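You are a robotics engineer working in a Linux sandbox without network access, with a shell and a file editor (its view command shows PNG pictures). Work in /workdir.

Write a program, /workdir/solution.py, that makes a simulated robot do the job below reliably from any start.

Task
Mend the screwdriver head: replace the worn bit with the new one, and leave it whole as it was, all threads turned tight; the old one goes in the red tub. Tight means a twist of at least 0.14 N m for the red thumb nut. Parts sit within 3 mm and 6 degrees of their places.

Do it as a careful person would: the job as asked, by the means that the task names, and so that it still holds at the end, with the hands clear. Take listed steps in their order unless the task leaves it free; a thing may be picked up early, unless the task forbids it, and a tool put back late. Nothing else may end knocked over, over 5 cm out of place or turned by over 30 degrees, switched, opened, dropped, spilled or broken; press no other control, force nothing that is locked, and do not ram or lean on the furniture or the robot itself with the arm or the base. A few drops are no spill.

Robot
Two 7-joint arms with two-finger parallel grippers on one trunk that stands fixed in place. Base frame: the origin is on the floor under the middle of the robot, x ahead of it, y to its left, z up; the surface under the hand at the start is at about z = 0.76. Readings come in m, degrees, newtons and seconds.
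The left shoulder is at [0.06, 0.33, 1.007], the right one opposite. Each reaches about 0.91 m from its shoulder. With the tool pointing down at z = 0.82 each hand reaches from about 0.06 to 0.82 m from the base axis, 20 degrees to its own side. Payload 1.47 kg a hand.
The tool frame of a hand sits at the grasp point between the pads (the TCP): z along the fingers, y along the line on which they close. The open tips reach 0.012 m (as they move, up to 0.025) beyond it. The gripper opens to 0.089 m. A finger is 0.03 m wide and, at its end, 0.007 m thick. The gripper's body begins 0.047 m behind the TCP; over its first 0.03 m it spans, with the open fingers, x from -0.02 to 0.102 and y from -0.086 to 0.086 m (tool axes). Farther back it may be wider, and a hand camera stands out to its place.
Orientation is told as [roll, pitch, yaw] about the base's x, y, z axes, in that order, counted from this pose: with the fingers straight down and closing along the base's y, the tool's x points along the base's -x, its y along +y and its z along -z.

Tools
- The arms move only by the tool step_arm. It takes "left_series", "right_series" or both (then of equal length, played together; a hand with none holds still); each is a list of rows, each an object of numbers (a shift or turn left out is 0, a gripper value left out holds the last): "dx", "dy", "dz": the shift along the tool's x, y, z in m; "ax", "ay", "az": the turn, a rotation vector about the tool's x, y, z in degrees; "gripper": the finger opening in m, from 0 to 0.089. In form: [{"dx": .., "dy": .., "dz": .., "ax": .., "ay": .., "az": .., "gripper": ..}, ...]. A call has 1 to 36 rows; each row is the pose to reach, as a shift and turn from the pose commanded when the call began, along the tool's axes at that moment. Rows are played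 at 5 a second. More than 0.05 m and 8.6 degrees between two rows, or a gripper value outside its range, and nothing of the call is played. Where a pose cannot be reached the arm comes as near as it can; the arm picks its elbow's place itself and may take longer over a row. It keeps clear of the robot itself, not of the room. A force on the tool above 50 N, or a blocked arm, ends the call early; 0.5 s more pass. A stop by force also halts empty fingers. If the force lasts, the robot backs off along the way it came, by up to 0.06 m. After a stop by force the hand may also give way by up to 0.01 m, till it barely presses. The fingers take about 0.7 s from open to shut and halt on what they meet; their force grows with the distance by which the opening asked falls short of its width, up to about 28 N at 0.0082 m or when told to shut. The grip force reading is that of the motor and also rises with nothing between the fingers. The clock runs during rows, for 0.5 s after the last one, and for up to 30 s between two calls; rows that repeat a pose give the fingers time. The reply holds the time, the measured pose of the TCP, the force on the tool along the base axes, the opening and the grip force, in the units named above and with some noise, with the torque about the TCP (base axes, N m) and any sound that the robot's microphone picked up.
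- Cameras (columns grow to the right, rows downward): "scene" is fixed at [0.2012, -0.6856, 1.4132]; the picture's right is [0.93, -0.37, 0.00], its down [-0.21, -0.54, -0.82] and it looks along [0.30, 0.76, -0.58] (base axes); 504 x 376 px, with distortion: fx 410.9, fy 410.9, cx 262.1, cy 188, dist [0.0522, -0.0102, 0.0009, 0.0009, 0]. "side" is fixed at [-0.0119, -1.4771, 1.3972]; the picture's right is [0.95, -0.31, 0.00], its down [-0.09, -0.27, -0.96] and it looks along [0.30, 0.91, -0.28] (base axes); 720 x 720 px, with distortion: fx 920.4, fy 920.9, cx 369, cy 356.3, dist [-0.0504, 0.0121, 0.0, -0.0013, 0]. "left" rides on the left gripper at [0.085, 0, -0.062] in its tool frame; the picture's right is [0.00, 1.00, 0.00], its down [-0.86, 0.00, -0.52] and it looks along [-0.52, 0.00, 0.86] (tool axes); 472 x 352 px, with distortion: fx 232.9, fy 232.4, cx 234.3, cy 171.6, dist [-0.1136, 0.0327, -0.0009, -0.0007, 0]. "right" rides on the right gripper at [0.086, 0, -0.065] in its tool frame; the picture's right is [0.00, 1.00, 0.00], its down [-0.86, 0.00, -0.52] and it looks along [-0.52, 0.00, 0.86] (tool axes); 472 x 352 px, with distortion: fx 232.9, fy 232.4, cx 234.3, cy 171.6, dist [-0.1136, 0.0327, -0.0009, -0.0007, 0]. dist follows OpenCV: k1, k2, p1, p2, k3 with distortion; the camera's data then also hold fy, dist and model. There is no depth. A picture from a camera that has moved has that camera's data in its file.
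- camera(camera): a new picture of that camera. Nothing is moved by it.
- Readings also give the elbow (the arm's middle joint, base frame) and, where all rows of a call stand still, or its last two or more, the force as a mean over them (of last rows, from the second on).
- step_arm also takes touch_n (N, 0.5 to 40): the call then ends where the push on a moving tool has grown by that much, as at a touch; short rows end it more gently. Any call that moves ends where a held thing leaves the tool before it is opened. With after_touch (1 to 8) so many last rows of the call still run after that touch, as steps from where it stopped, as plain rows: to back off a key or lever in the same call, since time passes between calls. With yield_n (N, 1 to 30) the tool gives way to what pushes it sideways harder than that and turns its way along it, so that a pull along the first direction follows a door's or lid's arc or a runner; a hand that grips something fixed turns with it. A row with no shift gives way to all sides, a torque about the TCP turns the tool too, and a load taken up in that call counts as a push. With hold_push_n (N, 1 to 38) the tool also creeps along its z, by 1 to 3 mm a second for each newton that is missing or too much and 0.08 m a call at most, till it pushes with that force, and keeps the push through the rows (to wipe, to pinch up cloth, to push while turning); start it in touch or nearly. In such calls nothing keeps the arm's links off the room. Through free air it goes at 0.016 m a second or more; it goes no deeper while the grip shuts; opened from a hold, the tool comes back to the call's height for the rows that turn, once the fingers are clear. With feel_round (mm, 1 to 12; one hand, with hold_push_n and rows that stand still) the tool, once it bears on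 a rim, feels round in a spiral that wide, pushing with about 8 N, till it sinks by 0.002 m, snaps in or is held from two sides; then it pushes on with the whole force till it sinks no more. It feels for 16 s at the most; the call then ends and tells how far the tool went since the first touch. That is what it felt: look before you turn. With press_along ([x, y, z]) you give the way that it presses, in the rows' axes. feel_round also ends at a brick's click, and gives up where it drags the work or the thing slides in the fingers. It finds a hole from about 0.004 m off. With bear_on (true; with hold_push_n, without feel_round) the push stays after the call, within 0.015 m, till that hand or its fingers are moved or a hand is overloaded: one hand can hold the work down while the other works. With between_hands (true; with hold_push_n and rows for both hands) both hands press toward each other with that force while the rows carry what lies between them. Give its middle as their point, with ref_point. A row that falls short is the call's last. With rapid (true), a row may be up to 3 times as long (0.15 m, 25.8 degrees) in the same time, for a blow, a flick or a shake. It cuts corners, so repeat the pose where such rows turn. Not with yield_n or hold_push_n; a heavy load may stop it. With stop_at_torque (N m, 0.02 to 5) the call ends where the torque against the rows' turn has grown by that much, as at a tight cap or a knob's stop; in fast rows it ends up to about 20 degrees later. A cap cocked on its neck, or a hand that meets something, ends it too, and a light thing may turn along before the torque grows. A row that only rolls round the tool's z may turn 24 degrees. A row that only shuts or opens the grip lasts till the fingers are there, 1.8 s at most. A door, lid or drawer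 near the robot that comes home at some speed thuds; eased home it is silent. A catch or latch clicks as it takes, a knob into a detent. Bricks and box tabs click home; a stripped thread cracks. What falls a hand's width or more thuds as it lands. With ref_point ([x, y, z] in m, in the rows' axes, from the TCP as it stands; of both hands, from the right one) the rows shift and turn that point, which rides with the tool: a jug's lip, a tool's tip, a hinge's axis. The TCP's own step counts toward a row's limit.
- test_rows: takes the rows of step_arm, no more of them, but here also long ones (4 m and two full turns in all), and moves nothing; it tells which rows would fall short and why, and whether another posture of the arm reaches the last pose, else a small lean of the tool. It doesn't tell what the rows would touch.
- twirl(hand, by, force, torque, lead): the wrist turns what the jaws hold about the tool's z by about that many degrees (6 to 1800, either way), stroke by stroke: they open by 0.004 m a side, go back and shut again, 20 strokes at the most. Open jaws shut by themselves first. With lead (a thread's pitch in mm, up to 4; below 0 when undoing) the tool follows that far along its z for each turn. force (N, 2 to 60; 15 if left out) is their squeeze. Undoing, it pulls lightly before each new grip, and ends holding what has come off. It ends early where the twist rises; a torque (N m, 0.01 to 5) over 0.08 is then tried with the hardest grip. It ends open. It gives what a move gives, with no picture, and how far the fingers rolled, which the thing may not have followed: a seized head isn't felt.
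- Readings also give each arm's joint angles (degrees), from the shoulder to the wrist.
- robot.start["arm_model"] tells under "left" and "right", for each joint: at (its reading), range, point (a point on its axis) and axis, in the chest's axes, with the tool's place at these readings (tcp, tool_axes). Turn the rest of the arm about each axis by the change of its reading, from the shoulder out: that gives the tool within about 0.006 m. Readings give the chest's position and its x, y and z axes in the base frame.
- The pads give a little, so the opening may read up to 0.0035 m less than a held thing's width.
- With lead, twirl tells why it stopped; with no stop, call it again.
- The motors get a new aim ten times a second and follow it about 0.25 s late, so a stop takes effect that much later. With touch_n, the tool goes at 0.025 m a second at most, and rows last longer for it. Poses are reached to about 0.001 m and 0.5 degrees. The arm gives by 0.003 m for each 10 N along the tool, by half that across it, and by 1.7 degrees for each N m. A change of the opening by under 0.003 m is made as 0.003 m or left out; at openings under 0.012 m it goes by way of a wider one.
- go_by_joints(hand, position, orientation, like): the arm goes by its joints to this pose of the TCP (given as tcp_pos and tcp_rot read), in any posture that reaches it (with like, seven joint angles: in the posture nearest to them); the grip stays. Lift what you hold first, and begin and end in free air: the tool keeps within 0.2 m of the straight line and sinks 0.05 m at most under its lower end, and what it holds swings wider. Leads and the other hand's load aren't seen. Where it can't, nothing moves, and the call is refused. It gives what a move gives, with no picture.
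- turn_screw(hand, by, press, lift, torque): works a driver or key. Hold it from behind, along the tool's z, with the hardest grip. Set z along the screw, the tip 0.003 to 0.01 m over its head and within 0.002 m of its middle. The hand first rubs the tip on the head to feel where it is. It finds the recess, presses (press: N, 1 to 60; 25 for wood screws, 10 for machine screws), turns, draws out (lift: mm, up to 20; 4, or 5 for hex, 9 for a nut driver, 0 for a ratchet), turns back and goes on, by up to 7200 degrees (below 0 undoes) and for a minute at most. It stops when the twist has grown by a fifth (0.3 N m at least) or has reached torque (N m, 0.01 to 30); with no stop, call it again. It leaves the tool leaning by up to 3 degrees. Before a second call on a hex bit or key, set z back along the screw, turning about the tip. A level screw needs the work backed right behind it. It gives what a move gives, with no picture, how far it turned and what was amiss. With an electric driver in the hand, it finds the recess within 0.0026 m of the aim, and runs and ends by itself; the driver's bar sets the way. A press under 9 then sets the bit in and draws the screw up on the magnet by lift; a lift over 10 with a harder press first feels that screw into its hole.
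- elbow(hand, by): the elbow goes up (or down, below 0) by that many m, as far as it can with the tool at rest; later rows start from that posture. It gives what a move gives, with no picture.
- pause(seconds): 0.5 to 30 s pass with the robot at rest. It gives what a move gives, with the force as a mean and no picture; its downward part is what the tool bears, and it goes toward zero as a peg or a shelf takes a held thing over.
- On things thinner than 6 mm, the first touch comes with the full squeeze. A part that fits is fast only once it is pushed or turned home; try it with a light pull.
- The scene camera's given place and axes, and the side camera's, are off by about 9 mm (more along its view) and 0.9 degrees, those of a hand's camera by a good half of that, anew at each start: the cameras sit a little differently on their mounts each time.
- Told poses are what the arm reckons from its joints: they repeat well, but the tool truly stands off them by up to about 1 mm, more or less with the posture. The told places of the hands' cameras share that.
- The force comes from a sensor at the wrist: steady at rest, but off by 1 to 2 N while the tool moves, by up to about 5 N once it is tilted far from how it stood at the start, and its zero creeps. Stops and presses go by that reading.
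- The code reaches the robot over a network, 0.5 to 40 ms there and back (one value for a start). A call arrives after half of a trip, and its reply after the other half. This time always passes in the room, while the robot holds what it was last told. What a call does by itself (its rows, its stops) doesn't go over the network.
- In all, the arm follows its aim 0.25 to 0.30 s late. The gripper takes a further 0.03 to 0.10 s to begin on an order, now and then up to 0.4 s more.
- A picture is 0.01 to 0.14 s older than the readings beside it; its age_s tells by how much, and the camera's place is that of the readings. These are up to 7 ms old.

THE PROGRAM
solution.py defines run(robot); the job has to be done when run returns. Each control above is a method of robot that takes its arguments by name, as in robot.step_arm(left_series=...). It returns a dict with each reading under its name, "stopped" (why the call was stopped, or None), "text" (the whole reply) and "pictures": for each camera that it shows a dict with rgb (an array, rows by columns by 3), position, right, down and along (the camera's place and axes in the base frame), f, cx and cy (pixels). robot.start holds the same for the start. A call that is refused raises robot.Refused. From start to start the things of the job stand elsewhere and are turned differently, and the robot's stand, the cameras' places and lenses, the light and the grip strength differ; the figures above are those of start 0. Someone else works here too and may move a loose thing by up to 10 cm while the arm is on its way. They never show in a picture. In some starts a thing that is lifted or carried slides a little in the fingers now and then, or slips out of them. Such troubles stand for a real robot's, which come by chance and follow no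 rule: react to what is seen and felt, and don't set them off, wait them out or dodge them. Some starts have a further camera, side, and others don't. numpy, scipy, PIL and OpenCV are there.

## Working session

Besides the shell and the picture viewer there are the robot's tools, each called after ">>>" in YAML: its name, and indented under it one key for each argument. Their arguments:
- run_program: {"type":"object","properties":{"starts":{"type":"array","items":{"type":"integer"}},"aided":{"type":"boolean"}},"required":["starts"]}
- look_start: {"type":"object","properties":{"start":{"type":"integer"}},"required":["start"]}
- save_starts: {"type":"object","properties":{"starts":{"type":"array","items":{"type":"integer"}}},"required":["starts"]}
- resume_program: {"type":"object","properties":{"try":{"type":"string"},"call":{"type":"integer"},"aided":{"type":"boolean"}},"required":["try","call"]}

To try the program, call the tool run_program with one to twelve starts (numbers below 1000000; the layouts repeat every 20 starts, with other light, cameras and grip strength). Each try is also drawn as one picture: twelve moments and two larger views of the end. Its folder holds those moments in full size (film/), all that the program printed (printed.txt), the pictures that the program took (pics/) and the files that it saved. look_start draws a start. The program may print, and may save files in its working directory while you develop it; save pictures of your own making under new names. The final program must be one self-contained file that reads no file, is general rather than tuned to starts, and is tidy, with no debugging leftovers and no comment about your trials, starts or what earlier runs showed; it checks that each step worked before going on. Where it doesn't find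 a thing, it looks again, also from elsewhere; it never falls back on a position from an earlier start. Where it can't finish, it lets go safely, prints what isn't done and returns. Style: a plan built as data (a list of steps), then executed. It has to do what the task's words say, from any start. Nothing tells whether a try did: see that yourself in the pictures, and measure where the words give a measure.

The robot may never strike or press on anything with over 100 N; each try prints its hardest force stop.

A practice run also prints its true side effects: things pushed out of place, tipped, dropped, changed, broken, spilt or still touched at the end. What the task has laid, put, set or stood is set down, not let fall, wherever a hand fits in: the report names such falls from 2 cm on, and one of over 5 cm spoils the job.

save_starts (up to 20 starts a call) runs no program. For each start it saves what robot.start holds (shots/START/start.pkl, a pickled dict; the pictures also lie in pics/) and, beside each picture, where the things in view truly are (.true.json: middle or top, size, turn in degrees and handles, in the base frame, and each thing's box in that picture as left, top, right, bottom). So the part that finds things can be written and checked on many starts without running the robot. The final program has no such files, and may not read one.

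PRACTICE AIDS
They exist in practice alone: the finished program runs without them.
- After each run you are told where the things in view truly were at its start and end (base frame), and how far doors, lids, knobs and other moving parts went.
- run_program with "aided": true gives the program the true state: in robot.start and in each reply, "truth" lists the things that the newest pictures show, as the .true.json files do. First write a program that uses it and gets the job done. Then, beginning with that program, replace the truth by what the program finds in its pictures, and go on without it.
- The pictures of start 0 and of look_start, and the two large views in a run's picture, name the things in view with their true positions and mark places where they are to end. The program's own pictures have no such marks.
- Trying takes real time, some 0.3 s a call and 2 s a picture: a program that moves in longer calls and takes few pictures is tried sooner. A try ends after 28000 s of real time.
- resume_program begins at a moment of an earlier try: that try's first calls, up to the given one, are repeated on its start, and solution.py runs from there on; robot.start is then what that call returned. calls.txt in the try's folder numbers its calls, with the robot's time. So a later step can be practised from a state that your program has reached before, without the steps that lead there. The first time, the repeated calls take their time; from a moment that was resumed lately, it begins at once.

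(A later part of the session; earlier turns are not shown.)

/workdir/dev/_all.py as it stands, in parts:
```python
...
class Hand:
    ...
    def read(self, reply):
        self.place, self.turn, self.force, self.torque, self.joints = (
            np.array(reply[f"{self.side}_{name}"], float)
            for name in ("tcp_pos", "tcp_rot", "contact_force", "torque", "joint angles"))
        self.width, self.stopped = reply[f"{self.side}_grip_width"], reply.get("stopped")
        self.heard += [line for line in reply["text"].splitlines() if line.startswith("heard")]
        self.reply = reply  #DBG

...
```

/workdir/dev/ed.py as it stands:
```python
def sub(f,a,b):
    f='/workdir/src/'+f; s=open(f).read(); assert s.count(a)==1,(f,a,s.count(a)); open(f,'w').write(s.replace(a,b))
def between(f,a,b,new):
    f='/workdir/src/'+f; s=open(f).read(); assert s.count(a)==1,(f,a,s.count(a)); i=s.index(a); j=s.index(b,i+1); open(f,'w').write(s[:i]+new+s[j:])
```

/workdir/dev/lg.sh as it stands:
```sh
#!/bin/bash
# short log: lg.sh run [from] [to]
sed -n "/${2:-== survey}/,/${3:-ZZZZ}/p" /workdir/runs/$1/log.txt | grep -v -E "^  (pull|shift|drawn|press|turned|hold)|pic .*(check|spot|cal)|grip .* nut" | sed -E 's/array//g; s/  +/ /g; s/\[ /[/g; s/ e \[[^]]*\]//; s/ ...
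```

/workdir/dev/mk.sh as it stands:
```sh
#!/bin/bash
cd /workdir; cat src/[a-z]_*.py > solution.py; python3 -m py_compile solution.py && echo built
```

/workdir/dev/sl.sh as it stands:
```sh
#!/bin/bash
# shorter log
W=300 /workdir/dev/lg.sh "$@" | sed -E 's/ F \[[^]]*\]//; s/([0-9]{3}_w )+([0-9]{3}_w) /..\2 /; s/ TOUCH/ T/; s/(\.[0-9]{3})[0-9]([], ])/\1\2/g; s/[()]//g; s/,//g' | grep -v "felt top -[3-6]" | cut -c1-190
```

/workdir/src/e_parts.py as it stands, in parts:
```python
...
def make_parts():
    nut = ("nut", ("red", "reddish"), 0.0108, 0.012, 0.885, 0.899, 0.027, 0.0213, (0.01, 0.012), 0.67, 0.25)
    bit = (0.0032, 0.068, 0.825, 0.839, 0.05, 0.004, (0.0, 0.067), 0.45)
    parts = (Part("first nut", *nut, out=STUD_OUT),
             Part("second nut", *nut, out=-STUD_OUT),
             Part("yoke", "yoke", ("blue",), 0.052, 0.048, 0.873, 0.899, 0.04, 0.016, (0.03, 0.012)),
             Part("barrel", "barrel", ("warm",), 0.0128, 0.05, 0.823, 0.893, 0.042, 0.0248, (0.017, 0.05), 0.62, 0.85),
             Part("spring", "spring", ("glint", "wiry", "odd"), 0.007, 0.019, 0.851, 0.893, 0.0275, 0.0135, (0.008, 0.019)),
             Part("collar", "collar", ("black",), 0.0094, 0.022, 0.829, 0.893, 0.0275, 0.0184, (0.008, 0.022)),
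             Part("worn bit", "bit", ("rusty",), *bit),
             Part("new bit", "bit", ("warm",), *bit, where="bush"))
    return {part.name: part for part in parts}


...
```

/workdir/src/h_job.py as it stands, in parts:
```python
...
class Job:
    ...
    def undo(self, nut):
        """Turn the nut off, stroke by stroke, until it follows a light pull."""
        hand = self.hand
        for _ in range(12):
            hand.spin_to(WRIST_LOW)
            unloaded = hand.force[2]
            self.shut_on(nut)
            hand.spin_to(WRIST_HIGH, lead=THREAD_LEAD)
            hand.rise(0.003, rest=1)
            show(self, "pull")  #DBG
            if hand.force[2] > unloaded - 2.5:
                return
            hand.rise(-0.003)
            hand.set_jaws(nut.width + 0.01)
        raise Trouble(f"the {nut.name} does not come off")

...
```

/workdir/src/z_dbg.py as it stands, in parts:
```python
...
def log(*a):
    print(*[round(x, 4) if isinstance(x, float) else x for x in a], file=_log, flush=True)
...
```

```bash
cd /workdir && for r in 3 4 6 7 10 11; do echo "### $r"; dev/sl.sh 026_start$r | sed -n '/== again/,$p' | sed -E 's/at \[[^]]*\] -> //; s/ t[0-9]+ \[[^]]*\] \[[^]]*\]//; s/[0-9]{3}_c //g; s/first nut//' | grep -v "^ fallen\|grip yoke" | cut -c1-130 ; done
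```

```text
### 3
== again  t236 [27.4 -12.5 13.9 125.9 3.5 66.1 -153.3]
 seen  [0.375 -0.342 0.766 ] [0. 0. 1.] 0.0 0.86 true [0.375 -0.342 0.766] -93.0 0
 boss -0.2 w 0.015 T
 down  7.0 w 0.021 T
 seen  [0.364 -0.327 0.766 ] [0. 0. 1.] 0.0 0.9 true [0.364 -0.327 0.766] -7.0 180
 boss 2.3 w 0.015 T
 down  6.7 w 0.022 T
 seen  [0.371 -0.344  0.770] [0.29 -0.96 -0. ] 0.0 0.87 true [0.371 -0.342 0.77] 22.0 90
 down  5.3 w 0.022 T
 seen  [0.376 -0.343 0.766 ] [0. 0. 1.] 0.0 0.87 true [0.375 -0.343 0.766] 102.0 0
 boss -0.5 w 0.015 T
 down  -0.3 w 0.022 T
== tip yoke t403 [-13.9 -32.2 9.7 142.1 5.5 69.7 -20.2]
 TROUBLE the arm fell short of its aim w 0.016 right hand out of reach approached as far as the arm can: row 12 row 12: the arm wo
 down yoke -0.0 w 0.016 T
 seen yoke None true [0.379 0.181 0.784] 36.0 0
031_w  seen yoke [0.374 0.188 0.784 ] [0. 0. 1.] 35.5 1.0 true [0.379 0.181 0.784] 36.0 0
 TROUBLE the arm fell short of its aim w 0.016 right hand out of reach approached as far as the arm can: row 10 row 10: the arm wo
 down yoke 0.1 w 0.016 T
 seen yoke [0.323 0.148 0.784 ] [0. 0. 1.] 31.2 1.0 true [0.327 0.141 0.784] 31.0 0
 TROUBLE the arm fell short of its aim w 0.016 right hand out of reach approached as far as the arm can: row 11 row 11: the arm wo
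 down yoke 0.1 w 0.016 T
 seen yoke [0.324 0.149 0.784 ] [0. 0. 1.] 30.9 1.0 true [0.329 0.142 0.784] 31.0 0
 TROUBLE the part slipped in the fingers w 0.0031
 down yoke 21.9 w 0.003 T
== fit yoke t564 [30.3 18.3 39.4 76. -11.5 89.6 -52.9]
 seen yoke [0.323 0.149 0.784 ] [0. 0. 1.] 31.5 1.0 true [0.328 0.143 0.784] 31.0 0
044_h  probe 0.8 w 0.016 T
 sunk yoke 1.5 w 0.016 T
 felt top 0.3 w 0.028 T
### 4
== again  t235 [-54.2 -22.8 50.1 127. 18.5 69. -165.7]
 seen  [0.390 -0.231 0.766 ] [0. 0. 1.] 0.0 0.87 true [0.39 -0.232 0.766] -133.0 0
 boss -0.2 w 0.015 T
 down  6.7 w 0.021 T
 seen  [0.378 -0.245  0.766 ] [0. 0. 1.] 0.0 0.88 true [0.379 -0.245 0.766] 69.0 180
 boss 3.0 w 0.015 T
 down  6.5 w 0.022 T
 seen  [0.386 -0.232 0.770] [0.37 0.93 -0. ] 0.0 0.87 true [0.386 -0.234 0.77] -28.0 90
 down  6.0 w 0.022 T
 seen  [0.389 -0.232  0.766 ] [0. 0. 1.] 0.0 0.87 true [0.39 -0.232 0.766] -105.0 0
 boss -0.4 w 0.016 T
 down  -0.1 w 0.022 T
== tip yoke t401 [-16.6 -29.3 28.4 137.3 14.3 69.5 -163. ]
== fit yoke t425 [-87.6 -70. 118.2 61.9 -17.8 112.3 -72.5]
029_w  seen yoke [0.455 -0.021 0.784 ] [0. 0. 1.] 15.6 1.0 true [0.458 -0.03 0.784] 16.0 0
033_h  sunk yoke 1.0 w 0.016 T
 felt top 0.2 w 0.028 T
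### 6
== again  t298 [4.3 12.1 11.2 98.5 -2.5 69.7 -148.3]
 seen  [0.432  -0.102 0.766 ] [0. 0. 1.] 0.0 0.87 true [0.432 -0.103 0.766] -104.0 0
 boss 9.0 w 0.0153
 TROUBLE the  is not where it was seen w 0.0153
 seen  None true [0.371 -0.149 0.766] -126.0 0
029_w  seen  [0.371 -0.148 0.766 ] [0. 0. 1.] 0.0 0.87 true [0.371 -0.149 0.766] -126.0 0
 boss -0.3 w 0.015 T
 down  6.4 w 0.022 T
 seen  [0.413 -0.028  0.770] [0.1 1.  -0. ] 0.0 0.93 true [0.413 -0.028 0.77] 175.0 90
 down  3.8 w 0.022 T
 seen  [0.417 -0.027  0.766 ] [0. 0. 1.] 0.0 0.88 true None None None
 boss 2.8 w 0.015 T
 down  6.5 w 0.022 T
 seen  [0.414 -0.027 0.770] [-0.03 1.  -0. ] 0.0 0.88 true [0.414 -0.029 0.77] 177.0 90
 down  4.7 w 0.022 T
 seen  [0.417 -0.027 0.766 ] [0. 0. 1.] 0.0 0.87 true [0.417 -0.027 0.766] -115.0 0
 boss -0.2 w 0.015 T
 down  0.0 w 0.022 T
== tip yoke t532 [-99.5 1.7 140. 114.6 -1.1 66.7 -149.4]
== fit yoke t564 [-9.4 39.5 13.5 84.6 37.4 127.5 38.6]
047_w  seen yoke [0.414 -0.173 0.784 ] [0. 0. 1.] -131.3 1.0 true [0.408 -0.168 0.784] -131.0 0
051_h  sunk yoke 1.4 w 0.016 T
 felt top 0.2 w 0.028 T
### 7
== again  t235 [33.1 -38.8 -22.4 144.3 -14.4 72.7 -136. ]
 seen  [0.324 0.005 0.766 ] [0. 0. 1.] 0.0 0.86 true [0.325 0.006 0.766] -61.0 0
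 boss 0.6 w 0.015 T
 down  5.7 w 0.021 T
 seen  [0.323 0.000 0.770] [-1.  -0.05 -0. ] 0.0 0.89 true [0.324 0.001 0.77] 92.0 90
 down  0.2 w 0.022 T
 seen  [0.323 0.004 0.770] [-0.05 1.  -0. ] 0.0 0.88 true [0.324 0.006 0.77] 6.0 90
 down  6.0 w 0.022 T
 seen  [0.323 0.003 0.766 ] [0. 0. 1.] 0.0 0.9 true None None None
 boss 3.1 w 0.015 T
 down  5.1 w 0.020 T
 seen  [0.327 0.007 0.770] [-0.99 0.12 0. ] 0.0 0.88 true [0.327 0.008 0.77] -98.0 90
 down  6.5 w 0.022 T
 seen  [0.324  0.005 0.766 ] [0. 0. 1.] 0.0 0.84 true [0.324 0.005 0.766] -26.0 0
 boss -0.3 w 0.015 T
 down  -0.4 w 0.021 T
== tip yoke t463 [-90.5 11.3 144.8 122.9 -7.2 66.4 -144.3]
== fit yoke t494 [38.9 30.5 34.7 107.1 -90.9 104.6 -45.5]
035_w  seen yoke [0.522 0.016 0.784 ] [0. 0. 1.] 72.4 1.0 true [0.531 0.014 0.784] 72.0 0
039_h  sunk yoke 0.7 w 0.016 T
 felt top -0.8 w 0.028 T
### 10
== again  t237 [7.5 11.3 2.7 99.3 -0.5 69.4 -149.7]
 seen  [0.452 0.041 0.766 ] [0. 0. 1.] 0.0 0.87 true [0.452 0.043 0.766] -157.0 0
 boss 0.2 w 0.015 T
 down  5.9 w 0.021 T
 seen  [0.452 0.037 0.770] [1.  -0.05 -0. ] 0.0 0.89 true [0.452 0.039 0.77] 87.0 90
 down  4.8 w 0.022 T
 seen  [0.454 0.040 0.766 ] [0. 0. 1.] 0.0 0.89 true [0.454 0.042 0.766] 162.0 180
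 boss 3.3 w 0.015 T
 down  6.4 w 0.020 T
 seen  [0.437 0.04  0.766 ] [0. 0. 1.] 0.0 0.85 true [0.436 0.041 0.766] 115.0 0
 boss 0.1 w 0.015 T
 down  0.1 w 0.021 T
== tip yoke t404 [24.9 13.5 20.8 97.3 -5.1 70.1 -131.5]
== fit yoke t430 [8.7 -9.1 14.4 149.4 -64.9 95.8 143.1]
029_w  seen yoke [0.364 -0.502 0.784 ] [0. 0. 1.] -0.8 1.0 true [0.365 -0.511 0.784] -1.0 0
033_h  sunk yoke 1.4 w 0.016 T
 felt top -0.4 w 0.028 T
### 11
== again  t418 [-7.7 6.1 -0.5 105.9 0. 68.1 -134.9]
 seen  [0.324 -0.130 0.766 ] [0. 0. 1.] 0.0 0.84 true [0.324 -0.13 0.766] -45.0 0
 boss -0.2 w 0.015 T
 down  -0.4 w 0.021 T
== tip yoke t461 [21.8 -39.6 6.9 146.9 4.7 72.4 -154.9]
== fit yoke t486 [-20.3 29.3 21.6 100.3 -44. 130.1 -24.4]
036_w  seen yoke [0.326 -0.528 0.784 ] [0. 0. 1.] -44.3 1.0 true [0.321 -0.535 0.784] -44.0 0
040_h  sunk yoke 1.7 w 0.016 T
 felt top 0.0 w 0.028 T
```

```bash
cd /workdir && for r in 11 6; do echo "### $r"; dev/sl.sh 026_start$r | sed -n '/== take_off first/,/== again/p' | sed -E 's/at \[[^]]*\] -> //; s/[0-9]{3}_c //g; s/first nut//' | grep -v "^ fallen\|grip yoke\|pull" | cut -c1-150 ; done
```

```text
### 11
== take_off  t39 [-20.2 -15.6 30.8 127.3 8.6 66.7 125.7]
 TROUBLE the part slipped in the fingers t133 [0.324 -0.130 0.799] [0.0 0.2 7.1] w 0.0 
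014_w  seen  [0.323 -0.129 0.766 ] [0. 0. 1.] 0.0 0.85 true [0.324 -0.129 0.766] -66.0 0
 boss 0.0 t164 [0.323 -0.128 0.797] [-0.1 0.0 0.1] w 0.015 T
 down  6.7 t188 [0.320 -0.152 0.785] [-0.2 61.9 -98.2] w 0.022 T
 seen  [0.326 -0.130 0.770] [0.17 0.98 -0. ] 0.0 0.88 true [0.326 -0.13 0.77] 172.0 90
 down  4.9 t223 [0.321 -0.148 0.784] [0.1 61.9 -97.7] w 0.022 T
 seen  [0.322 -0.129 0.766 ] [0. 0. 1.] 0.0 0.88 true [0.323 -0.129 0.766] 136.0 180
 boss 2.9 t241 [0.322 -0.128 0.794] [0.1 0.1 0.3] w 0.015 T
 down  6.5 t267 [0.320 -0.153 0.785] [-0.3 62.0 -97.9] w 0.021 T
 seen  [0.324 -0.145 0.766 ] [0. 0. 1.] 0.0 0.86 true [0.324 -0.146 0.766] -51.0 0
 boss -0.1 t285 [0.323 -0.145 0.797] [0.1 -0.1 0.1] w 0.015 T
 down  -0.3 t309 [0.324 -0.130 0.786] [0.1 -0.1 7.2] w 0.022 T
== take_off second nut t313 [28. -28.5 7.8 139.7 4. 68.6 -153.8]
 down second nut 0.5 t414 [0.560 -0.403 0.787] [-0.1 0.0 -53.4] w 0.022 T
== again  t418 [-7.7 6.1 -0.5 105.9 0. 68.1 -134.9]
### 6
== take_off  t39 [57.6 24.6 -36.8 86.3 14.8 74. 124.2]
 down  0.8 t141 [0.432 -0.103 0.788] [0.0 0.2 1.4] w 0.021 T
== take_off second nut t146 [37.8 -7.6 -6.1 121.4 -0.8 66. -149.4]
 TROUBLE the part slipped in the fingers t186 [0.591 0.001 0.939] [0.1 -0.2 6.9] w 0.0 
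016_w stand [0.577 -0.035] 252.573 mount [0.003 0.005 0.001 0.003 0.002 0.000]
 felt top 2.3 t232 [0.589 0.003 0.924] [0.2 -0.1 -107.3] w 0.010 T
 down second nut 0.2 t293 [0.579 -0.196 0.787] [0.0 0.0 -15.5] w 0.021 T
== again  t298 [4.3 12.1 11.2 98.5 -2.5 69.7 -148.3]
```

```bash
cd /workdir && sed -n '/== take_off second/,/TROUBLE/p' runs/026_start6/log.txt | cut -c1-200; python3 - <<'E'
import re,glob,numpy as np,collections
cnt=collections.Counter(); on=[];off=[]
for f in glob.glob('/workdir/runs/02[0-6]_*/log.txt'):
    L=open(f).read().split('\n'); seq=[]
    for i,l in enumerate(L):
        if l.startswith('  pull'):
            F=lambda s:eval(re.search(r'F (\[.*?\])',s).group(1)); e=eval(re.search(r' e (\[.*?\])',l).group(1))
            seq.append((F(l)[2],e[2]))
        elif seq and not l.startswith('  grip'):
            cnt[len(seq)]+=1; on+=seq[:-1]; off.append(seq[-1]+(len(seq),)); seq=[]
print(cnt); on=np.array(on); off=np.array(off)
print(np.percentile(on,[0,1,5,50,95,99,100],axis=0).T); print(np.percentile(off,[0,1,5,50,95,99,100],axis=0).T)
E
```

```text
== take_off second nut t146 [  37.8   -7.6   -6.1  121.4   -0.8   66.  -149.4]
  pic p013_check
  shift 0.0002
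  grip second nut t157 [0.5916, 0.0005, 0.9119] [0.1, -0.1, 57.0] e [-0.1, 0.0, -0.1] F [1.4, 0.5, -0.3] Tz 0.05 w 0.022
  pull t161 [0.592, 0.0005, 0.9126] [0.2, -0.2, 7.1] e [0.3, 0.0, -3.3] F [1.7, 0.7, -6.2] Tz 0.02 w 0.022
  grip second nut t168 [0.5919, 0.0008, 0.913] [0.1, 0.2, 56.8] e [0.2, 0.3, 0.1] F [-0.1, 0.0, 0.4] Tz -0.02 w 0.0209
  pull t172 [0.592, 0.0007, 0.9134] [-0.1, -0.1, 6.9] e [0.3, 0.2, -3.3] F [1.7, 1.0, -6.5] Tz 0.03 w 0.0209
  grip second nut t179 [0.5921, 0.001, 0.9144] [0.1, 0.0, 56.9] e [0.4, 0.5, 0.7] F [1.5, 0.0, 1.6] Tz -0.01 w 0.022
  pull t183 [0.5922, 0.0003, 0.9152] [0.1, -0.3, 7.0] e [0.5, -0.2, -2.4] F [4.2, -0.2, -2.4] Tz -0.01 w 0.022
  hold [ 0.598   0.     18.6142] 0.0
  TROUBLE the part slipped in the fingers t186 [0.5919, 0.0011, 0.9392] [0.1, -0.2, 6.9] e [0.2, 0.6, 3.6] F [0.2, 0.1, 0.4] Tz 0.0 w 0.0 stopped in row 10: the held thing left the tool; the commanded
Counter({7: 73, 8: 2, 3: 1, 4: 1, 1: 1})
[[-9.2   -7.852 -6.9   -6.    -4.9   -4.056 -2.1  ]
 [-4.4   -3.944 -3.7   -3.1   -2.6   -2.4   -2.2  ]]
[[-2.4   -1.245 -0.5   -0.2    0.215  0.369  0.6  ]
 [-2.4   -0.86  -0.3    0.2    0.8    0.9    0.9  ]
 [ 1.     2.54   7.     7.     7.     8.     8.   ]]
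```

```bash
cd /workdir/dev && python3 - <<'E'
from ed import *
sub('h_job.py','if hand.force[2] > unloaded - 2.5:','if hand.force[2] > unloaded - 2 and hand.place[2] > hand.aim[2] - 0.0015:')
E
./mk.sh; cp ../solution.py sol_027.py
```

```text
built
```

>>> run_program:
  starts: [40,41,42,43,44,45,46,47,48,49,50,51]
  aided: true

```text
start 40: the program ran to its end; ended at 1021 s after 617 calls; force stops 0; side effects: none; picture: runs/027_start40/film.png
truly, at the start (base frame, m): service stand middle [0.567, -0.022, 0.83], turned -67.0 degrees; new bit middle [0.466, -0.333, 0.8], turned -76.0 degrees; brass barrel middle [0.567, -0.022, 0.848], turned -67.0 degrees; nose yoke middle [0.559, -0.026, 0.897], turned -67.0 degrees; red thumb nut middle [0.551, 0.014, 0.891], turned -67.0 degrees; red thumb nut middle [0.583, -0.059, 0.891], turned -67.0 degrees; head scrap top [0.416, 0.181, 0.764], turned -111.0 degrees; green bit stand middle [0.466, -0.333, 0.769], turned -76.0 degrees; red tub middle [0.416, 0.181, 0.777], turned -111.0 degrees; tape strip middle [0.63, -0.222, 0.76], turned -87.0 degrees
truly, at the end (base frame, m): service stand middle [0.567, -0.023, 0.83], turned -67.0 degrees; new bit middle [0.567, -0.023, 0.859], turned -114.0 degrees; brass barrel middle [0.568, -0.023, 0.848], turned -140.0 degrees; nose yoke middle [0.56, -0.025, 0.897], turned -67.0 degrees; red thumb nut middle [0.551, 0.014, 0.891], turned -151.0 degrees; red thumb nut middle [0.583, -0.059, 0.891], turned -158.0 degrees; head scrap top [0.416, 0.181, 0.764], turned -111.0 degrees; green bit stand middle [0.466, -0.332, 0.769], turned -76.0 degrees; tape strip middle [0.63, -0.222, 0.76], turned -87.0 degrees
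truly, parts that move: separator door turns from 0 (shut) to 110 (open) degrees: 0 at the start, 0 to 0 on the way, 0 at the end; vibration dial turns from -110 (shut) to 110 (open) degrees: -0 at the start, -0 to -0 on the way, -0 at the end; screwdriver trigger turns from 0 (shut) to 3 (open) degrees: -0 at the start, -0 to -0 on the way, -0 at the end; screwdriver direction switch slides from -4 (shut) to 4 (open) mm: -4 at the start, -4 to -4 on the way, -4 at the end; tester power switch turns from -24 (shut) to 24 (open) degrees: -24 at the start, -24 to -24 on the way, -24 at the end; test button slides from 0 (shut) to 2 (open) mm: -0 at the start, -0 to -0 on the way, -0 at the end
t836 screw_on first nut : the first nut is not where it was seen
The head is whole again with the new bit, and the worn bit lies in the tub.

start 41: the program ran to its end; ended at 1003 s after 613 calls; force stops 0; side effects: none; picture: runs/027_start41/film.png
truly, at the start (base frame, m): service stand middle [0.568, -0.207, 0.83], turned -116.0 degrees; new bit middle [0.514, -0.379, 0.8], turned -91.0 degrees; brass barrel middle [0.568, -0.207, 0.848], turned -116.0 degrees; nose yoke middle [0.56, -0.203, 0.897], turned -116.0 degrees; red thumb nut middle [0.586, -0.171, 0.891], turned -116.0 degrees; red thumb nut middle [0.55, -0.243, 0.891], turned -116.0 degrees; head scrap top [0.472, 0.163, 0.764], turned -102.0 degrees; red tub middle [0.472, 0.163, 0.777], turned -102.0 degrees; green bit stand middle [0.514, -0.379, 0.769], turned -91.0 degrees; tape strip middle [0.629, -0.256, 0.76], turned -89.0 degrees
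truly, at the end (base frame, m): service stand middle [0.568, -0.207, 0.83], turned -116.0 degrees; new bit middle [0.568, -0.207, 0.859], turned -163.0 degrees; brass barrel middle [0.568, -0.207, 0.848], turned 141.0 degrees; nose yoke middle [0.56, -0.204, 0.897], turned -117.0 degrees; red thumb nut middle [0.585, -0.171, 0.891], turned 127.0 degrees; red thumb nut middle [0.55, -0.243, 0.891], turned 146.0 degrees; worn bit middle [0.478, 0.159, 0.767], turned -12.0 degrees; head scrap top [0.472, 0.163, 0.764], turned -102.0 degrees; tape strip middle [0.629, -0.256, 0.76], turned -89.0 degrees; green bit stand middle [0.513, -0.379, 0.769], turned -91.0 degrees; round sticker middle [0.673, -0.191, 0.76], turned -18.0 degrees; screwdriver head leaflet middle [0.791, -0.091, 0.893], turned -86.0 degrees; torn foam tray middle [0.728, -0.408, 0.767], turned -92.0 degrees; separator door middle [0.721, -0.608, 0.974], turned to 0.0 degrees (shut 0.0, open 110.0)
truly, parts that move: separator door turns from 0 (shut) to 110 (open) degrees: 0 at the start, 0 to 0 on the way, 0 at the end; vibration dial turns from -110 (shut) to 110 (open) degrees: -0 at the start, -0 to -0 on the way, -0 at the end; feeder power switch turns from -24 (shut) to 24 (open) degrees: 24 at the start, 24 to 24 on the way, 24 at the end; screwdriver trigger turns from 0 (shut) to 3 (open) degrees: -0 at the start, -0 to -0 on the way, -0 at the end; screwdriver direction switch slides from -4 (shut) to 4 (open) mm: -4 at the start, -4 to -4 on the way, -4 at the end; test button slides from 0 (shut) to 2 (open) mm: -0 at the start, -0 to -0 on the way, -0 at the end; tester power switch turns from -24 (shut) to 24 (open) degrees: -24 at the start, -24 to -24 on the way, -24 at the end
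t370 scrap worn bit : the part slipped in the fingers
The head is whole again with the new bit, and the worn bit lies in the tub.

start 42: the program ran to its end; ended at 1010 s after 624 calls; force stops 0; side effects: none; picture: runs/027_start42/film.png
truly, at the start (base frame, m): service stand middle [0.451, -0.238, 0.83], turned -65.0 degrees; new bit middle [0.397, -0.403, 0.8], turned -123.0 degrees; brass barrel middle [0.451, -0.238, 0.848], turned -65.0 degrees; nose yoke middle [0.443, -0.242, 0.897], turned -65.0 degrees; red thumb nut middle [0.434, -0.202, 0.891], turned -65.0 degrees; red thumb nut middle [0.468, -0.275, 0.891], turned -65.0 degrees; head scrap top [0.434, 0.128, 0.764], turned -68.0 degrees; red tub middle [0.434, 0.128, 0.777], turned -68.0 degrees; green bit stand middle [0.397, -0.403, 0.769], turned -123.0 degrees; screwdriver head leaflet middle [0.738, -0.16, 0.893], turned -91.0 degrees; round sticker middle [0.622, -0.247, 0.76], turned -21.0 degrees; tape strip middle [0.575, -0.31, 0.76], turned -91.0 degrees; module holder middle [0.557, 0.263, 0.775], turned -88.0 degrees
truly, at the end (base frame, m): service stand middle [0.451, -0.238, 0.83], turned -65.0 degrees; new bit middle [0.451, -0.238, 0.859], turned 37.0 degrees; brass barrel middle [0.452, -0.239, 0.848], turned -152.0 degrees; nose yoke middle [0.444, -0.242, 0.897], turned -65.0 degrees; red thumb nut middle [0.435, -0.202, 0.891], turned 38.0 degrees; red thumb nut middle [0.468, -0.275, 0.891], turned 52.0 degrees; worn bit middle [0.437, 0.126, 0.767], turned 30.0 degrees; head scrap top [0.434, 0.128, 0.764], turned -68.0 degrees; tape strip middle [0.575, -0.31, 0.76], turned -91.0 degrees; green bit stand middle [0.397, -0.403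, 0.769], turned -123.0 degrees; round sticker middle [0.622, -0.247, 0.76], turned -21.0 degrees; screwdriver head leaflet middle [0.738, -0.16, 0.893], turned -91.0 degrees; torn foam tray middle [0.669, -0.466, 0.767], turned -94.0 degrees
truly, parts that move: tester power switch turns from -24 (shut) to 24 (open) degrees: -24 at the start, -24 to -24 on the way, -24 at the end; test button slides from 0 (shut) to 2 (open) mm: -0 at the start, -0 to -0 on the way, -0 at the end; screwdriver trigger turns from 0 (shut) to 3 (open) degrees: -0 at the start, -0 to -0 on the way, -0 at the end; separator door turns from 0 (shut) to 110 (open) degrees: 0 at the start, 0 to 0 on the way, 0 at the end; screwdriver direction switch slides from -4 (shut) to 4 (open) mm: -4 at the start, -4 to -4 on the way, -4 at the end; change bit button slides from 0 (shut) to 2 (open) mm: -0 at the start, -0 to -0 on the way, -0 at the end
The head is whole again with the new bit, and the worn bit lies in the tub.

start 43: the program ran to its end; ended at 951 s after 579 calls; force stops 0; side effects: none; picture: runs/027_start43/film.png
truly, at the start (base frame, m): service stand middle [0.437, -0.195, 0.83], turned -82.0 degrees; new bit middle [0.428, -0.485, 0.8], turned -122.0 degrees; brass barrel middle [0.437, -0.195, 0.848], turned -82.0 degrees; nose yoke middle [0.428, -0.196, 0.897], turned -82.0 degrees; red thumb nut middle [0.431, -0.155, 0.891], turned -82.0 degrees; red thumb nut middle [0.442, -0.234, 0.891], turned -82.0 degrees; head scrap top [0.465, 0.052, 0.764], turned -77.0 degrees; red tub middle [0.465, 0.052, 0.777], turned -77.0 degrees; green bit stand middle [0.428, -0.485, 0.769], turned -122.0 degrees; module holder middle [0.591, 0.197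, 0.775], turned -89.0 degrees; separator door middle [0.669, -0.733, 0.974], turned to 0.0 degrees (shut 0.0, open 110.0); tape strip middle [0.597, -0.376, 0.76], turned -92.0 degrees; round sticker middle [0.646, -0.313, 0.76], turned -22.0 degrees
truly, at the end (base frame, m): service stand middle [0.437, -0.195, 0.83], turned -82.0 degrees; new bit middle [0.437, -0.195, 0.859], turned -145.0 degrees; brass barrel middle [0.437, -0.195, 0.848], turned -161.0 degrees; nose yoke middle [0.429, -0.195, 0.897], turned -82.0 degrees; red thumb nut middle [0.431, -0.155, 0.891], turned -172.0 degrees; red thumb nut middle [0.442, -0.234, 0.891], turned -24.0 degrees; worn bit middle [0.466, 0.048, 0.767], turned 16.0 degrees; head scrap top [0.465, 0.052, 0.764], turned -77.0 degrees; tape strip middle [0.597, -0.376, 0.76], turned -92.0 degrees; round sticker middle [0.646, -0.313, 0.76], turned -22.0 degrees; green bit stand middle [0.428, -0.485, 0.769], turned -122.0 degrees; screwdriver head leaflet middle [0.788, -0.221, 0.893], turned -93.0 degrees; red tub middle [0.465, 0.052, 0.777], turned -77.0 degrees
truly, parts that move: separator door turns from 0 (shut) to 110 (open) degrees: 0 at the start, 0 to 0 on the way, 0 at the end; tester power switch turns from -24 (shut) to 24 (open) degrees: -24 at the start, -24 to -24 on the way, -24 at the end; test button slides from 0 (shut) to 2 (open) mm: -0 at the start, -0 to -0 on the way, -0 at the end; screwdriver trigger turns from 0 (shut) to 3 (open) degrees: -0 at the start, -0 to -0 on the way, -0 at the end
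The head is whole again with the new bit, and the worn bit lies in the tub.

start 44: the program ran to its end; ended at 1020 s after 594 calls; force stops 0; side effects: none; picture: runs/027_start44/film.png
truly, at the start (base frame, m): service stand middle [0.539, -0.172, 0.83], turned -138.0 degrees; new bit middle [0.579, -0.359, 0.8], turned -115.0 degrees; brass barrel middle [0.539, -0.172, 0.848], turned -138.0 degrees; nose yoke middle [0.534, -0.166, 0.897], turned -138.0 degrees; red thumb nut middle [0.569, -0.145, 0.891], turned -138.0 degrees; red thumb nut middle [0.51, -0.199, 0.891], turned -138.0 degrees; head scrap top [0.483, 0.231, 0.764], turned -53.0 degrees; green bit stand middle [0.579, -0.359, 0.769], turned -115.0 degrees; red tub middle [0.483, 0.231, 0.777], turned -53.0 degrees
truly, at the end (base frame, m): service stand middle [0.539, -0.172, 0.83], turned -138.0 degrees; new bit middle [0.54, -0.172, 0.859], turned 140.0 degrees; brass barrel middle [0.539, -0.172, 0.848], turned 145.0 degrees; nose yoke middle [0.534, -0.166, 0.897], turned -138.0 degrees; red thumb nut middle [0.569, -0.145, 0.891], turned 122.0 degrees; red thumb nut middle [0.51, -0.199, 0.891], turned -124.0 degrees; worn bit middle [0.484, 0.228, 0.767], turned 31.0 degrees; head scrap top [0.483, 0.231, 0.764], turned -53.0 degrees; green bit stand middle [0.579, -0.359, 0.769], turned -115.0 degrees; tape strip middle [0.689, -0.232, 0.76], turned -90.0 degrees; screwdriver head leaflet middle [0.814, -0.076, 0.893], turned -88.0 degrees
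truly, parts that move: separator door turns from 0 (shut) to 110 (open) degrees: 0 at the start, 0 to 0 on the way, 0 at the end; screwdriver trigger turns from 0 (shut) to 3 (open) degrees: -0 at the start, -0 to -0 on the way, -0 at the end; screwdriver direction switch slides from -4 (shut) to 4 (open) mm: -4 at the start, -4 to -4 on the way, -4 at the end; tester power switch turns from -24 (shut) to 24 (open) degrees: -24 at the start, -24 to -24 on the way, -24 at the end; test button slides from 0 (shut) to 2 (open) mm: -0 at the start, -0 to -0 on the way, -0 at the end
The head is whole again with the new bit, and the worn bit lies in the tub.

start 45: the program ran to its end; ended at 993 s after 602 calls; force stops 0; side effects: none; picture: runs/027_start45/film.png
truly, at the start (base frame, m): service stand middle [0.595, -0.089, 0.83], turned -59.0 degrees; new bit middle [0.597, -0.378, 0.8], turned -120.0 degrees; brass barrel middle [0.595, -0.089, 0.848], turned -59.0 degrees; nose yoke middle [0.588, -0.093, 0.897], turned -59.0 degrees; red thumb nut middle [0.574, -0.055, 0.891], turned -59.0 degrees; red thumb nut middle [0.616, -0.123, 0.891], turned -59.0 degrees; head scrap top [0.472, 0.174, 0.764], turned -96.0 degrees; red tub middle [0.472, 0.174, 0.777], turned -96.0 degrees; green bit stand middle [0.597, -0.378, 0.769], turned -120.0 degrees; tape strip middle [0.691, -0.247, 0.76], turned -84.0 degrees
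truly, at the end (base frame, m): service stand middle [0.596, -0.089, 0.83], turned -58.0 degrees; new bit middle [0.596, -0.089, 0.859], turned 47.0 degrees; brass barrel middle [0.596, -0.088, 0.848], turned -153.0 degrees; nose yoke middle [0.589, -0.093, 0.897], turned -58.0 degrees; red thumb nut middle [0.575, -0.055, 0.891], turned 175.0 degrees; red thumb nut middle [0.617, -0.123, 0.891], turned 117.0 degrees; worn bit middle [0.479, 0.172, 0.767], turned -5.0 degrees; head scrap top [0.472, 0.174, 0.764], turned -96.0 degrees; green bit stand middle [0.597, -0.378, 0.769], turned -120.0 degrees
truly, parts that move: screwdriver trigger turns from 0 (shut) to 3 (open) degrees: -0 at the start, -0 to -0 on the way, -0 at the end; screwdriver direction switch slides from -4 (shut) to 4 (open) mm: -4 at the start, -4 to -4 on the way, -4 at the end; separator door turns from 0 (shut) to 110 (open) degrees: 0 at the start, 0 to 0 on the way, 0 at the end; tester power switch turns from -24 (shut) to 24 (open) degrees: -24 at the start, -24 to -24 on the way, -24 at the end; test button slides from 0 (shut) to 2 (open) mm: -0 at the start, -0 to -0 on the way, -0 at the end; manual feed button slides from 0 (shut) to 2 (open) mm: -0 at the start, -0 to -0 on the way, -0 at the end
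The head is whole again with the new bit, and the worn bit lies in the tub.

start 46: the program ran to its end; ended at 857 s after 567 calls; force stops 0; side effects: none; picture: runs/027_start46/film.png
truly, at the start (base frame, m): service stand middle [0.579, -0.038, 0.83], turned -109.0 degrees; new bit middle [0.575, -0.322, 0.8], turned -61.0 degrees; brass barrel middle [0.579, -0.038, 0.848], turned -109.0 degrees; nose yoke middle [0.571, -0.035, 0.897], turned -109.0 degrees; red thumb nut middle [0.592, 0.0, 0.891], turned -109.0 degrees; red thumb nut middle [0.566, -0.076, 0.891], turned -109.0 degrees; head scrap top [0.557, 0.138, 0.764], turned -85.0 degrees; green bit stand middle [0.575, -0.322, 0.769], turned -61.0 degrees
truly, at the end (base frame, m): service stand middle [0.579, -0.038, 0.83], turned -109.0 degrees; new bit middle [0.575, -0.322, 0.8], turned -61.0 degrees; brass barrel middle [0.579, -0.038, 0.848], turned -109.0 degrees; nose yoke middle [0.571, -0.035, 0.897], turned -109.0 degrees; red thumb nut middle [0.592, 0.0, 0.891], turned -109.0 degrees; red thumb nut middle [0.171, 0.005, 0.052], turned 147.0 degrees; head scrap top [0.557, 0.138, 0.764], turned -85.0 degrees; screwdriver direction switch middle [0.569, -0.633, 0.8], slid to -0.004 (shut -0.004, open 0.004); green bit stand middle [0.575, -0.322, 0.769], turned -61.0 degrees; screwdriver trigger middle [0.616, -0.594, 0.803], turned to -0.0 degrees (shut 0.0, open 3.0)
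truly, parts that move: separator door turns from 0 (shut) to 110 (open) degrees: 0 at the start, 0 to 0 on the way, 0 at the end; screwdriver trigger turns from 0 (shut) to 3 (open) degrees: -0 at the start, -0 to -0 on the way, -0 at the end; screwdriver direction switch slides from -4 (shut) to 4 (open) mm: -4 at the start, -4 to -4 on the way, -4 at the end; tester power switch turns from -24 (shut) to 24 (open) degrees: -24 at the start, -24 to -24 on the way, -24 at the end; test button slides from 0 (shut) to 2 (open) mm: -0 at the start, -0 to -0 on the way, -0 at the end
t137 take_off first nut : the part slipped in the fingers
t242 take_off first nut : the first nut is nowhere to be seen
t354 take_off first nut : the first nut is nowhere to be seen
t453 take_off first nut : the first nut is nowhere to be seen
t553 take_off first nut : the first nut is nowhere to be seen
t657 take_off first nut : the first nut is nowhere to be seen
t755 take_off first nut : the first nut is nowhere to be seen
t854 take_off first nut : the first nut is nowhere to be seen
Stopped because the first nut is nowhere to be seen. Not done: take_off first nut, take_off second nut, take_off yoke, take_off barrel, take_off spring, take_off collar, scrap worn bit, fit new bit, fit collar, fit spring, fit barrel, fit yoke, screw_on second nut, screw_on first nut, withdraw

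start 47: the program ran to its end; ended at 973 s after 601 calls; force stops 0; side effects: none; picture: runs/027_start47/film.png
truly, at the start (base frame, m): service stand middle [0.388, -0.143, 0.83], turned -94.0 degrees; new bit middle [0.534, -0.327, 0.8], turned -59.0 degrees; brass barrel middle [0.388, -0.143, 0.848], turned -94.0 degrees; nose yoke middle [0.38, -0.142, 0.897], turned -94.0 degrees; red thumb nut middle [0.391, -0.103, 0.891], turned -94.0 degrees; red thumb nut middle [0.385, -0.183, 0.891], turned -94.0 degrees; head scrap top [0.417, 0.201, 0.764], turned -86.0 degrees; green bit stand middle [0.534, -0.327, 0.769], turned -59.0 degrees; red tub middle [0.417, 0.201, 0.777], turned -86.0 degrees
truly, at the end (base frame, m): service stand middle [0.388, -0.143, 0.83], turned -94.0 degrees; new bit middle [0.388, -0.143, 0.859], turned -121.0 degrees; brass barrel middle [0.389, -0.142, 0.848], turned 177.0 degrees; nose yoke middle [0.381, -0.142, 0.897], turned -94.0 degrees; red thumb nut middle [0.391, -0.103, 0.891], turned 164.0 degrees; red thumb nut middle [0.385, -0.183, 0.891], turned 167.0 degrees; worn bit middle [0.417, 0.197, 0.767], turned 2.0 degrees; head scrap top [0.417, 0.201, 0.764], turned -86.0 degrees; green bit stand middle [0.534, -0.327, 0.769], turned -59.0 degrees; tape strip middle [0.657, -0.227, 0.76], turned -86.0 degrees
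truly, parts that move: separator door turns from 0 (shut) to 110 (open) degrees: 0 at the start, 0 to 0 on the way, 0 at the end; screwdriver trigger turns from 0 (shut) to 3 (open) degrees: -0 at the start, -0 to -0 on the way, -0 at the end; screwdriver direction switch slides from -4 (shut) to 4 (open) mm: -4 at the start, -4 to -4 on the way, -4 at the end; tester power switch turns from -24 (shut) to 24 (open) degrees: -24 at the start, -24 to -24 on the way, -24 at the end; test button slides from 0 (shut) to 2 (open) mm: -0 at the start, -0 to -0 on the way, -0 at the end; manual feed button slides from 0 (shut) to 2 (open) mm: -0 at the start, -0 to -0 on the way, -0 at the end
The head is whole again with the new bit, and the worn bit lies in the tub.

start 48: the program ran to its end; ended at 1156 s after 777 calls; force stops 0; side effects: none; picture: runs/027_start48/film.png
truly, at the start (base frame, m): service stand middle [0.422, -0.099, 0.83], turned -46.0 degrees; new bit middle [0.435, -0.45, 0.8], turned -73.0 degrees; brass barrel middle [0.422, -0.099, 0.848], turned -46.0 degrees; nose yoke middle [0.416, -0.105, 0.897], turned -46.0 degrees; red thumb nut middle [0.394, -0.071, 0.891], turned -46.0 degrees; red thumb nut middle [0.45, -0.128, 0.891], turned -46.0 degrees; head scrap top [0.464, 0.128, 0.764], turned -91.0 degrees; green bit stand middle [0.435, -0.45, 0.769], turned -73.0 degrees; red tub middle [0.464, 0.128, 0.777], turned -91.0 degrees; tape strip middle [0.568, -0.346, 0.76], turned -93.0 degrees
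truly, at the end (base frame, m): service stand middle [0.422, -0.099, 0.83], turned -46.0 degrees; new bit middle [0.385, -0.124, 0.779], turned -97.0 degrees; return spring middle [0.271, -0.048, 0.769], turned -51.0 degrees; brass barrel middle [0.591, -0.135, 0.785], turned -70.0 degrees; nose yoke middle [0.304, 0.176, 0.784], turned 35.0 degrees; black collar middle [0.321, -0.226, 0.771], turned -53.0 degrees; red thumb nut middle [0.399, -0.258, 0.766], turned -61.0 degrees; red thumb nut middle [0.32, 0.027, 0.766], turned -23.0 degrees; worn bit middle [0.471, 0.124, 0.767], turned 0.0 degrees; head scrap top [0.464, 0.128, 0.764], turned -91.0 degrees; separator door middle [0.635, -0.704, 0.974], turned to 0.0 degrees (shut 0.0, open 110.0); green bit stand middle [0.435, -0.45, 0.769], turned -73.0 degrees; tape strip middle [0.568, -0.346, 0.76], turned -93.0 degrees; torn foam tray middle [0.656, -0.505, 0.767], turned -96.0 degrees; round sticker middle [0.617, -0.284, 0.76], turned -22.0 degrees; clear screw tube middle [0.519, -0.719, 0.823]
truly, parts that move: tester power switch turns from -24 (shut) to 24 (open) degrees: -24 at the start, -24 to -24 on the way, -24 at the end; test button slides from 0 (shut) to 2 (open) mm: -0 at the start, -0 to -0 on the way, -0 at the end; screwdriver trigger turns from 0 (shut) to 3 (open) degrees: -0 at the start, -0 to -0 on the way, -0 at the end; screwdriver direction switch slides from -4 (shut) to 4 (open) mm: -4 at the start, -4 to -4 on the way, -4 at the end; tester lid turns from 0 (shut) to 105 (open) degrees: 105 at the start, 105 to 105 on the way, 105 at the end; separator door turns from 0 (shut) to 110 (open) degrees: 0 at the start, 0 to 0 on the way, 0 at the end; belt speed dial turns from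 -100 (shut) to 100 (open) degrees: 0 at the start, 0 to 0 on the way, 0 at the end; tester spring pins slides from 0 (shut) to 5 (open) mm: -0 at the start, -0 to -0 on the way, -0 at the end
t437 fit new bit : the part slipped in the fingers
t535 fit new bit : the new bit is nowhere to be seen
t635 fit new bit : the new bit is nowhere to be seen
t736 fit new bit : the new bit is nowhere to be seen
t843 fit new bit : the new bit is nowhere to be seen
t945 fit new bit : the new bit is nowhere to be seen
t1050 fit new bit : the new bit is nowhere to be seen
t1153 fit new bit : the new bit is nowhere to be seen
Stopped because the new bit is nowhere to be seen. Not done: fit new bit, fit collar, fit spring, fit barrel, fit yoke, screw_on second nut, screw_on first nut, withdraw

start 49: the program ran to its end; ended at 2409 s after 1586 calls; force stops 0; side effects: none; picture: runs/027_start49/film.png
truly, at the start (base frame, m): service stand middle [0.512, -0.153, 0.83], turned -83.0 degrees; new bit middle [0.635, -0.27, 0.8], turned -87.0 degrees; brass barrel middle [0.512, -0.153, 0.848], turned -83.0 degrees; nose yoke middle [0.503, -0.154, 0.897], turned -83.0 degrees; red thumb nut middle [0.507, -0.114, 0.891], turned -83.0 degrees; red thumb nut middle [0.516, -0.193, 0.891], turned -83.0 degrees; head scrap top [0.503, 0.235, 0.764], turned -108.0 degrees; red tub middle [0.503, 0.235, 0.777], turned -108.0 degrees
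truly, at the end (base frame, m): service stand middle [0.512, -0.153, 0.83], turned -83.0 degrees; new bit middle [0.635, -0.27, 0.8], turned -87.0 degrees; return spring middle [0.505, -0.445, 0.767], turned 67.0 degrees; brass barrel middle [0.384, 0.085, 0.785], turned -53.0 degrees; nose yoke middle [0.457, -0.425, 0.784], turned -164.0 degrees; black collar middle [0.512, -0.153, 0.84], turned -83.0 degrees; red thumb nut middle [0.54, -0.348, 0.766], turned -166.0 degrees; red thumb nut middle [0.474, -0.31, 0.766], turned -99.0 degrees; worn bit middle [0.511, -0.153, 0.859], turned -91.0 degrees; head scrap top [0.503, 0.235, 0.764], turned -108.0 degrees; green bit stand middle [0.635, -0.27, 0.769], turned -87.0 degrees; tape strip middle [0.723, -0.176, 0.76], turned -84.0 degrees
truly, parts that move: screwdriver trigger turns from 0 (shut) to 3 (open) degrees: -0 at the start, -0 to -0 on the way, -0 at the end; separator door turns from 0 (shut) to 110 (open) degrees: 0 at the start, 0 to 0 on the way, 0 at the end; screwdriver direction switch slides from -4 (shut) to 4 (open) mm: -4 at the start, -4 to -4 on the way, -4 at the end; tester power switch turns from -24 (shut) to 24 (open) degrees: -24 at the start, -24 to -24 on the way, -24 at the end; test button slides from 0 (shut) to 2 (open) mm: -0 at the start, -0 to -0 on the way, -0 at the end
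t336 take_off spring : the part slipped in the fingers
t581 take_off spring : the spring is nowhere to be seen
t883 take_off spring : the spring is nowhere to be seen
t1146 take_off spring : the spring is nowhere to be seen
t1456 take_off spring : the spring is nowhere to be seen
t1803 take_off spring : the spring is nowhere to be seen
t2107 take_off spring : the spring is nowhere to be seen
t2405 take_off spring : the spring is nowhere to be seen
Stopped because the spring is nowhere to be seen. Not done: take_off spring, take_off collar, scrap worn bit, fit new bit, fit collar, fit spring, fit barrel, fit yoke, screw_on second nut, screw_on first nut, withdraw

start 50: the program ran to its end; ended at 981 s after 592 calls; force stops 0; side effects: none; picture: runs/027_start50/film.png
truly, at the start (base frame, m): service stand middle [0.478, -0.117, 0.83], turned -173.0 degrees; new bit middle [0.494, -0.348, 0.8], turned -74.0 degrees; brass barrel middle [0.478, -0.117, 0.848], turned -173.0 degrees; nose yoke middle [0.477, -0.108, 0.897], turned -173.0 degrees; red thumb nut middle [0.517, -0.112, 0.891], turned -173.0 degrees; red thumb nut middle [0.438, -0.121, 0.891], turned -173.0 degrees; head scrap top [0.618, 0.172, 0.764], turned -107.0 degrees; green bit stand middle [0.494, -0.348, 0.769], turned -74.0 degrees; tape strip middle [0.683, -0.265, 0.76], turned -97.0 degrees
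truly, at the end (base frame, m): service stand middle [0.478, -0.117, 0.83], turned -173.0 degrees; new bit middle [0.478, -0.117, 0.859], turned 143.0 degrees; brass barrel middle [0.478, -0.116, 0.848], turned 107.0 degrees; nose yoke middle [0.477, -0.108, 0.897], turned -173.0 degrees; red thumb nut middle [0.517, -0.112, 0.891], turned 130.0 degrees; red thumb nut middle [0.438, -0.121, 0.891], turned -5.0 degrees; worn bit middle [0.617, 0.17, 0.767], turned 164.0 degrees; head scrap top [0.618, 0.172, 0.764], turned -107.0 degrees; green bit stand middle [0.494, -0.348, 0.769], turned -74.0 degrees; tape strip middle [0.683, -0.265, 0.76], turned -97.0 degrees
truly, parts that move: separator door turns from 0 (shut) to 110 (open) degrees: 0 at the start, 0 to 0 on the way, 0 at the end; screwdriver trigger turns from 0 (shut) to 3 (open) degrees: -0 at the start, -0 to -0 on the way, -0 at the end; screwdriver direction switch slides from -4 (shut) to 4 (open) mm: -4 at the start, -4 to -4 on the way, -4 at the end; tester power switch turns from -24 (shut) to 24 (open) degrees: -24 at the start, -24 to -24 on the way, -24 at the end; test button slides from 0 (shut) to 2 (open) mm: -0 at the start, -0 to -0 on the way, -0 at the end
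The head is whole again with the new bit, and the worn bit lies in the tub.

start 51: the program ran to its end; ended at 980 s after 591 calls; force stops 0; side effects: none; picture: runs/027_start51/film.png
truly, at the start (base frame, m): service stand middle [0.462, -0.213, 0.83], turned -106.0 degrees; new bit middle [0.447, -0.358, 0.8], turned -85.0 degrees; brass barrel middle [0.462, -0.213, 0.848], turned -106.0 degrees; nose yoke middle [0.454, -0.211, 0.897], turned -106.0 degrees; red thumb nut middle [0.473, -0.175, 0.891], turned -106.0 degrees; red thumb nut middle [0.451, -0.251, 0.891], turned -106.0 degrees; head scrap top [0.446, 0.176, 0.764], turned -94.0 degrees; red tub middle [0.446, 0.176, 0.777], turned -94.0 degrees
truly, at the end (base frame, m): service stand middle [0.462, -0.213, 0.83], turned -106.0 degrees; new bit middle [0.462, -0.213, 0.859], turned -56.0 degrees; brass barrel middle [0.463, -0.213, 0.848], turned 174.0 degrees; nose yoke middle [0.454, -0.21, 0.897], turned -106.0 degrees; red thumb nut middle [0.473, -0.174, 0.891], turned 146.0 degrees; red thumb nut middle [0.451, -0.251, 0.891], turned 159.0 degrees; head scrap top [0.446, 0.176, 0.764], turned -94.0 degrees; green bit stand middle [0.446, -0.358, 0.769], turned -85.0 degrees; tape strip middle [0.612, -0.267, 0.76], turned -89.0 degrees; round sticker middle [0.657, -0.201, 0.76], turned -18.0 degrees; screwdriver head leaflet middle [0.788, -0.108, 0.893], turned -94.0 degrees
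truly, parts that move: tester power switch turns from -24 (shut) to 24 (open) degrees: -24 at the start, -24 to -24 on the way, -24 at the end; screwdriver trigger turns from 0 (shut) to 3 (open) degrees: -0 at the start, -0 to -0 on the way, -0 at the end; separator door turns from 0 (shut) to 110 (open) degrees: 0 at the start, 0 to 0 on the way, 0 at the end; screwdriver direction switch slides from -4 (shut) to 4 (open) mm: -4 at the start, -4 to -4 on the way, -4 at the end; test button slides from 0 (shut) to 2 (open) mm: -0 at the start, -0 to -0 on the way, -0 at the end; change bit button slides from 0 (shut) to 2 (open) mm: -0 at the start, -0 to -0 on the way, -0 at the end
The head is whole again with the new bit, and the worn bit lies in the tub.
```

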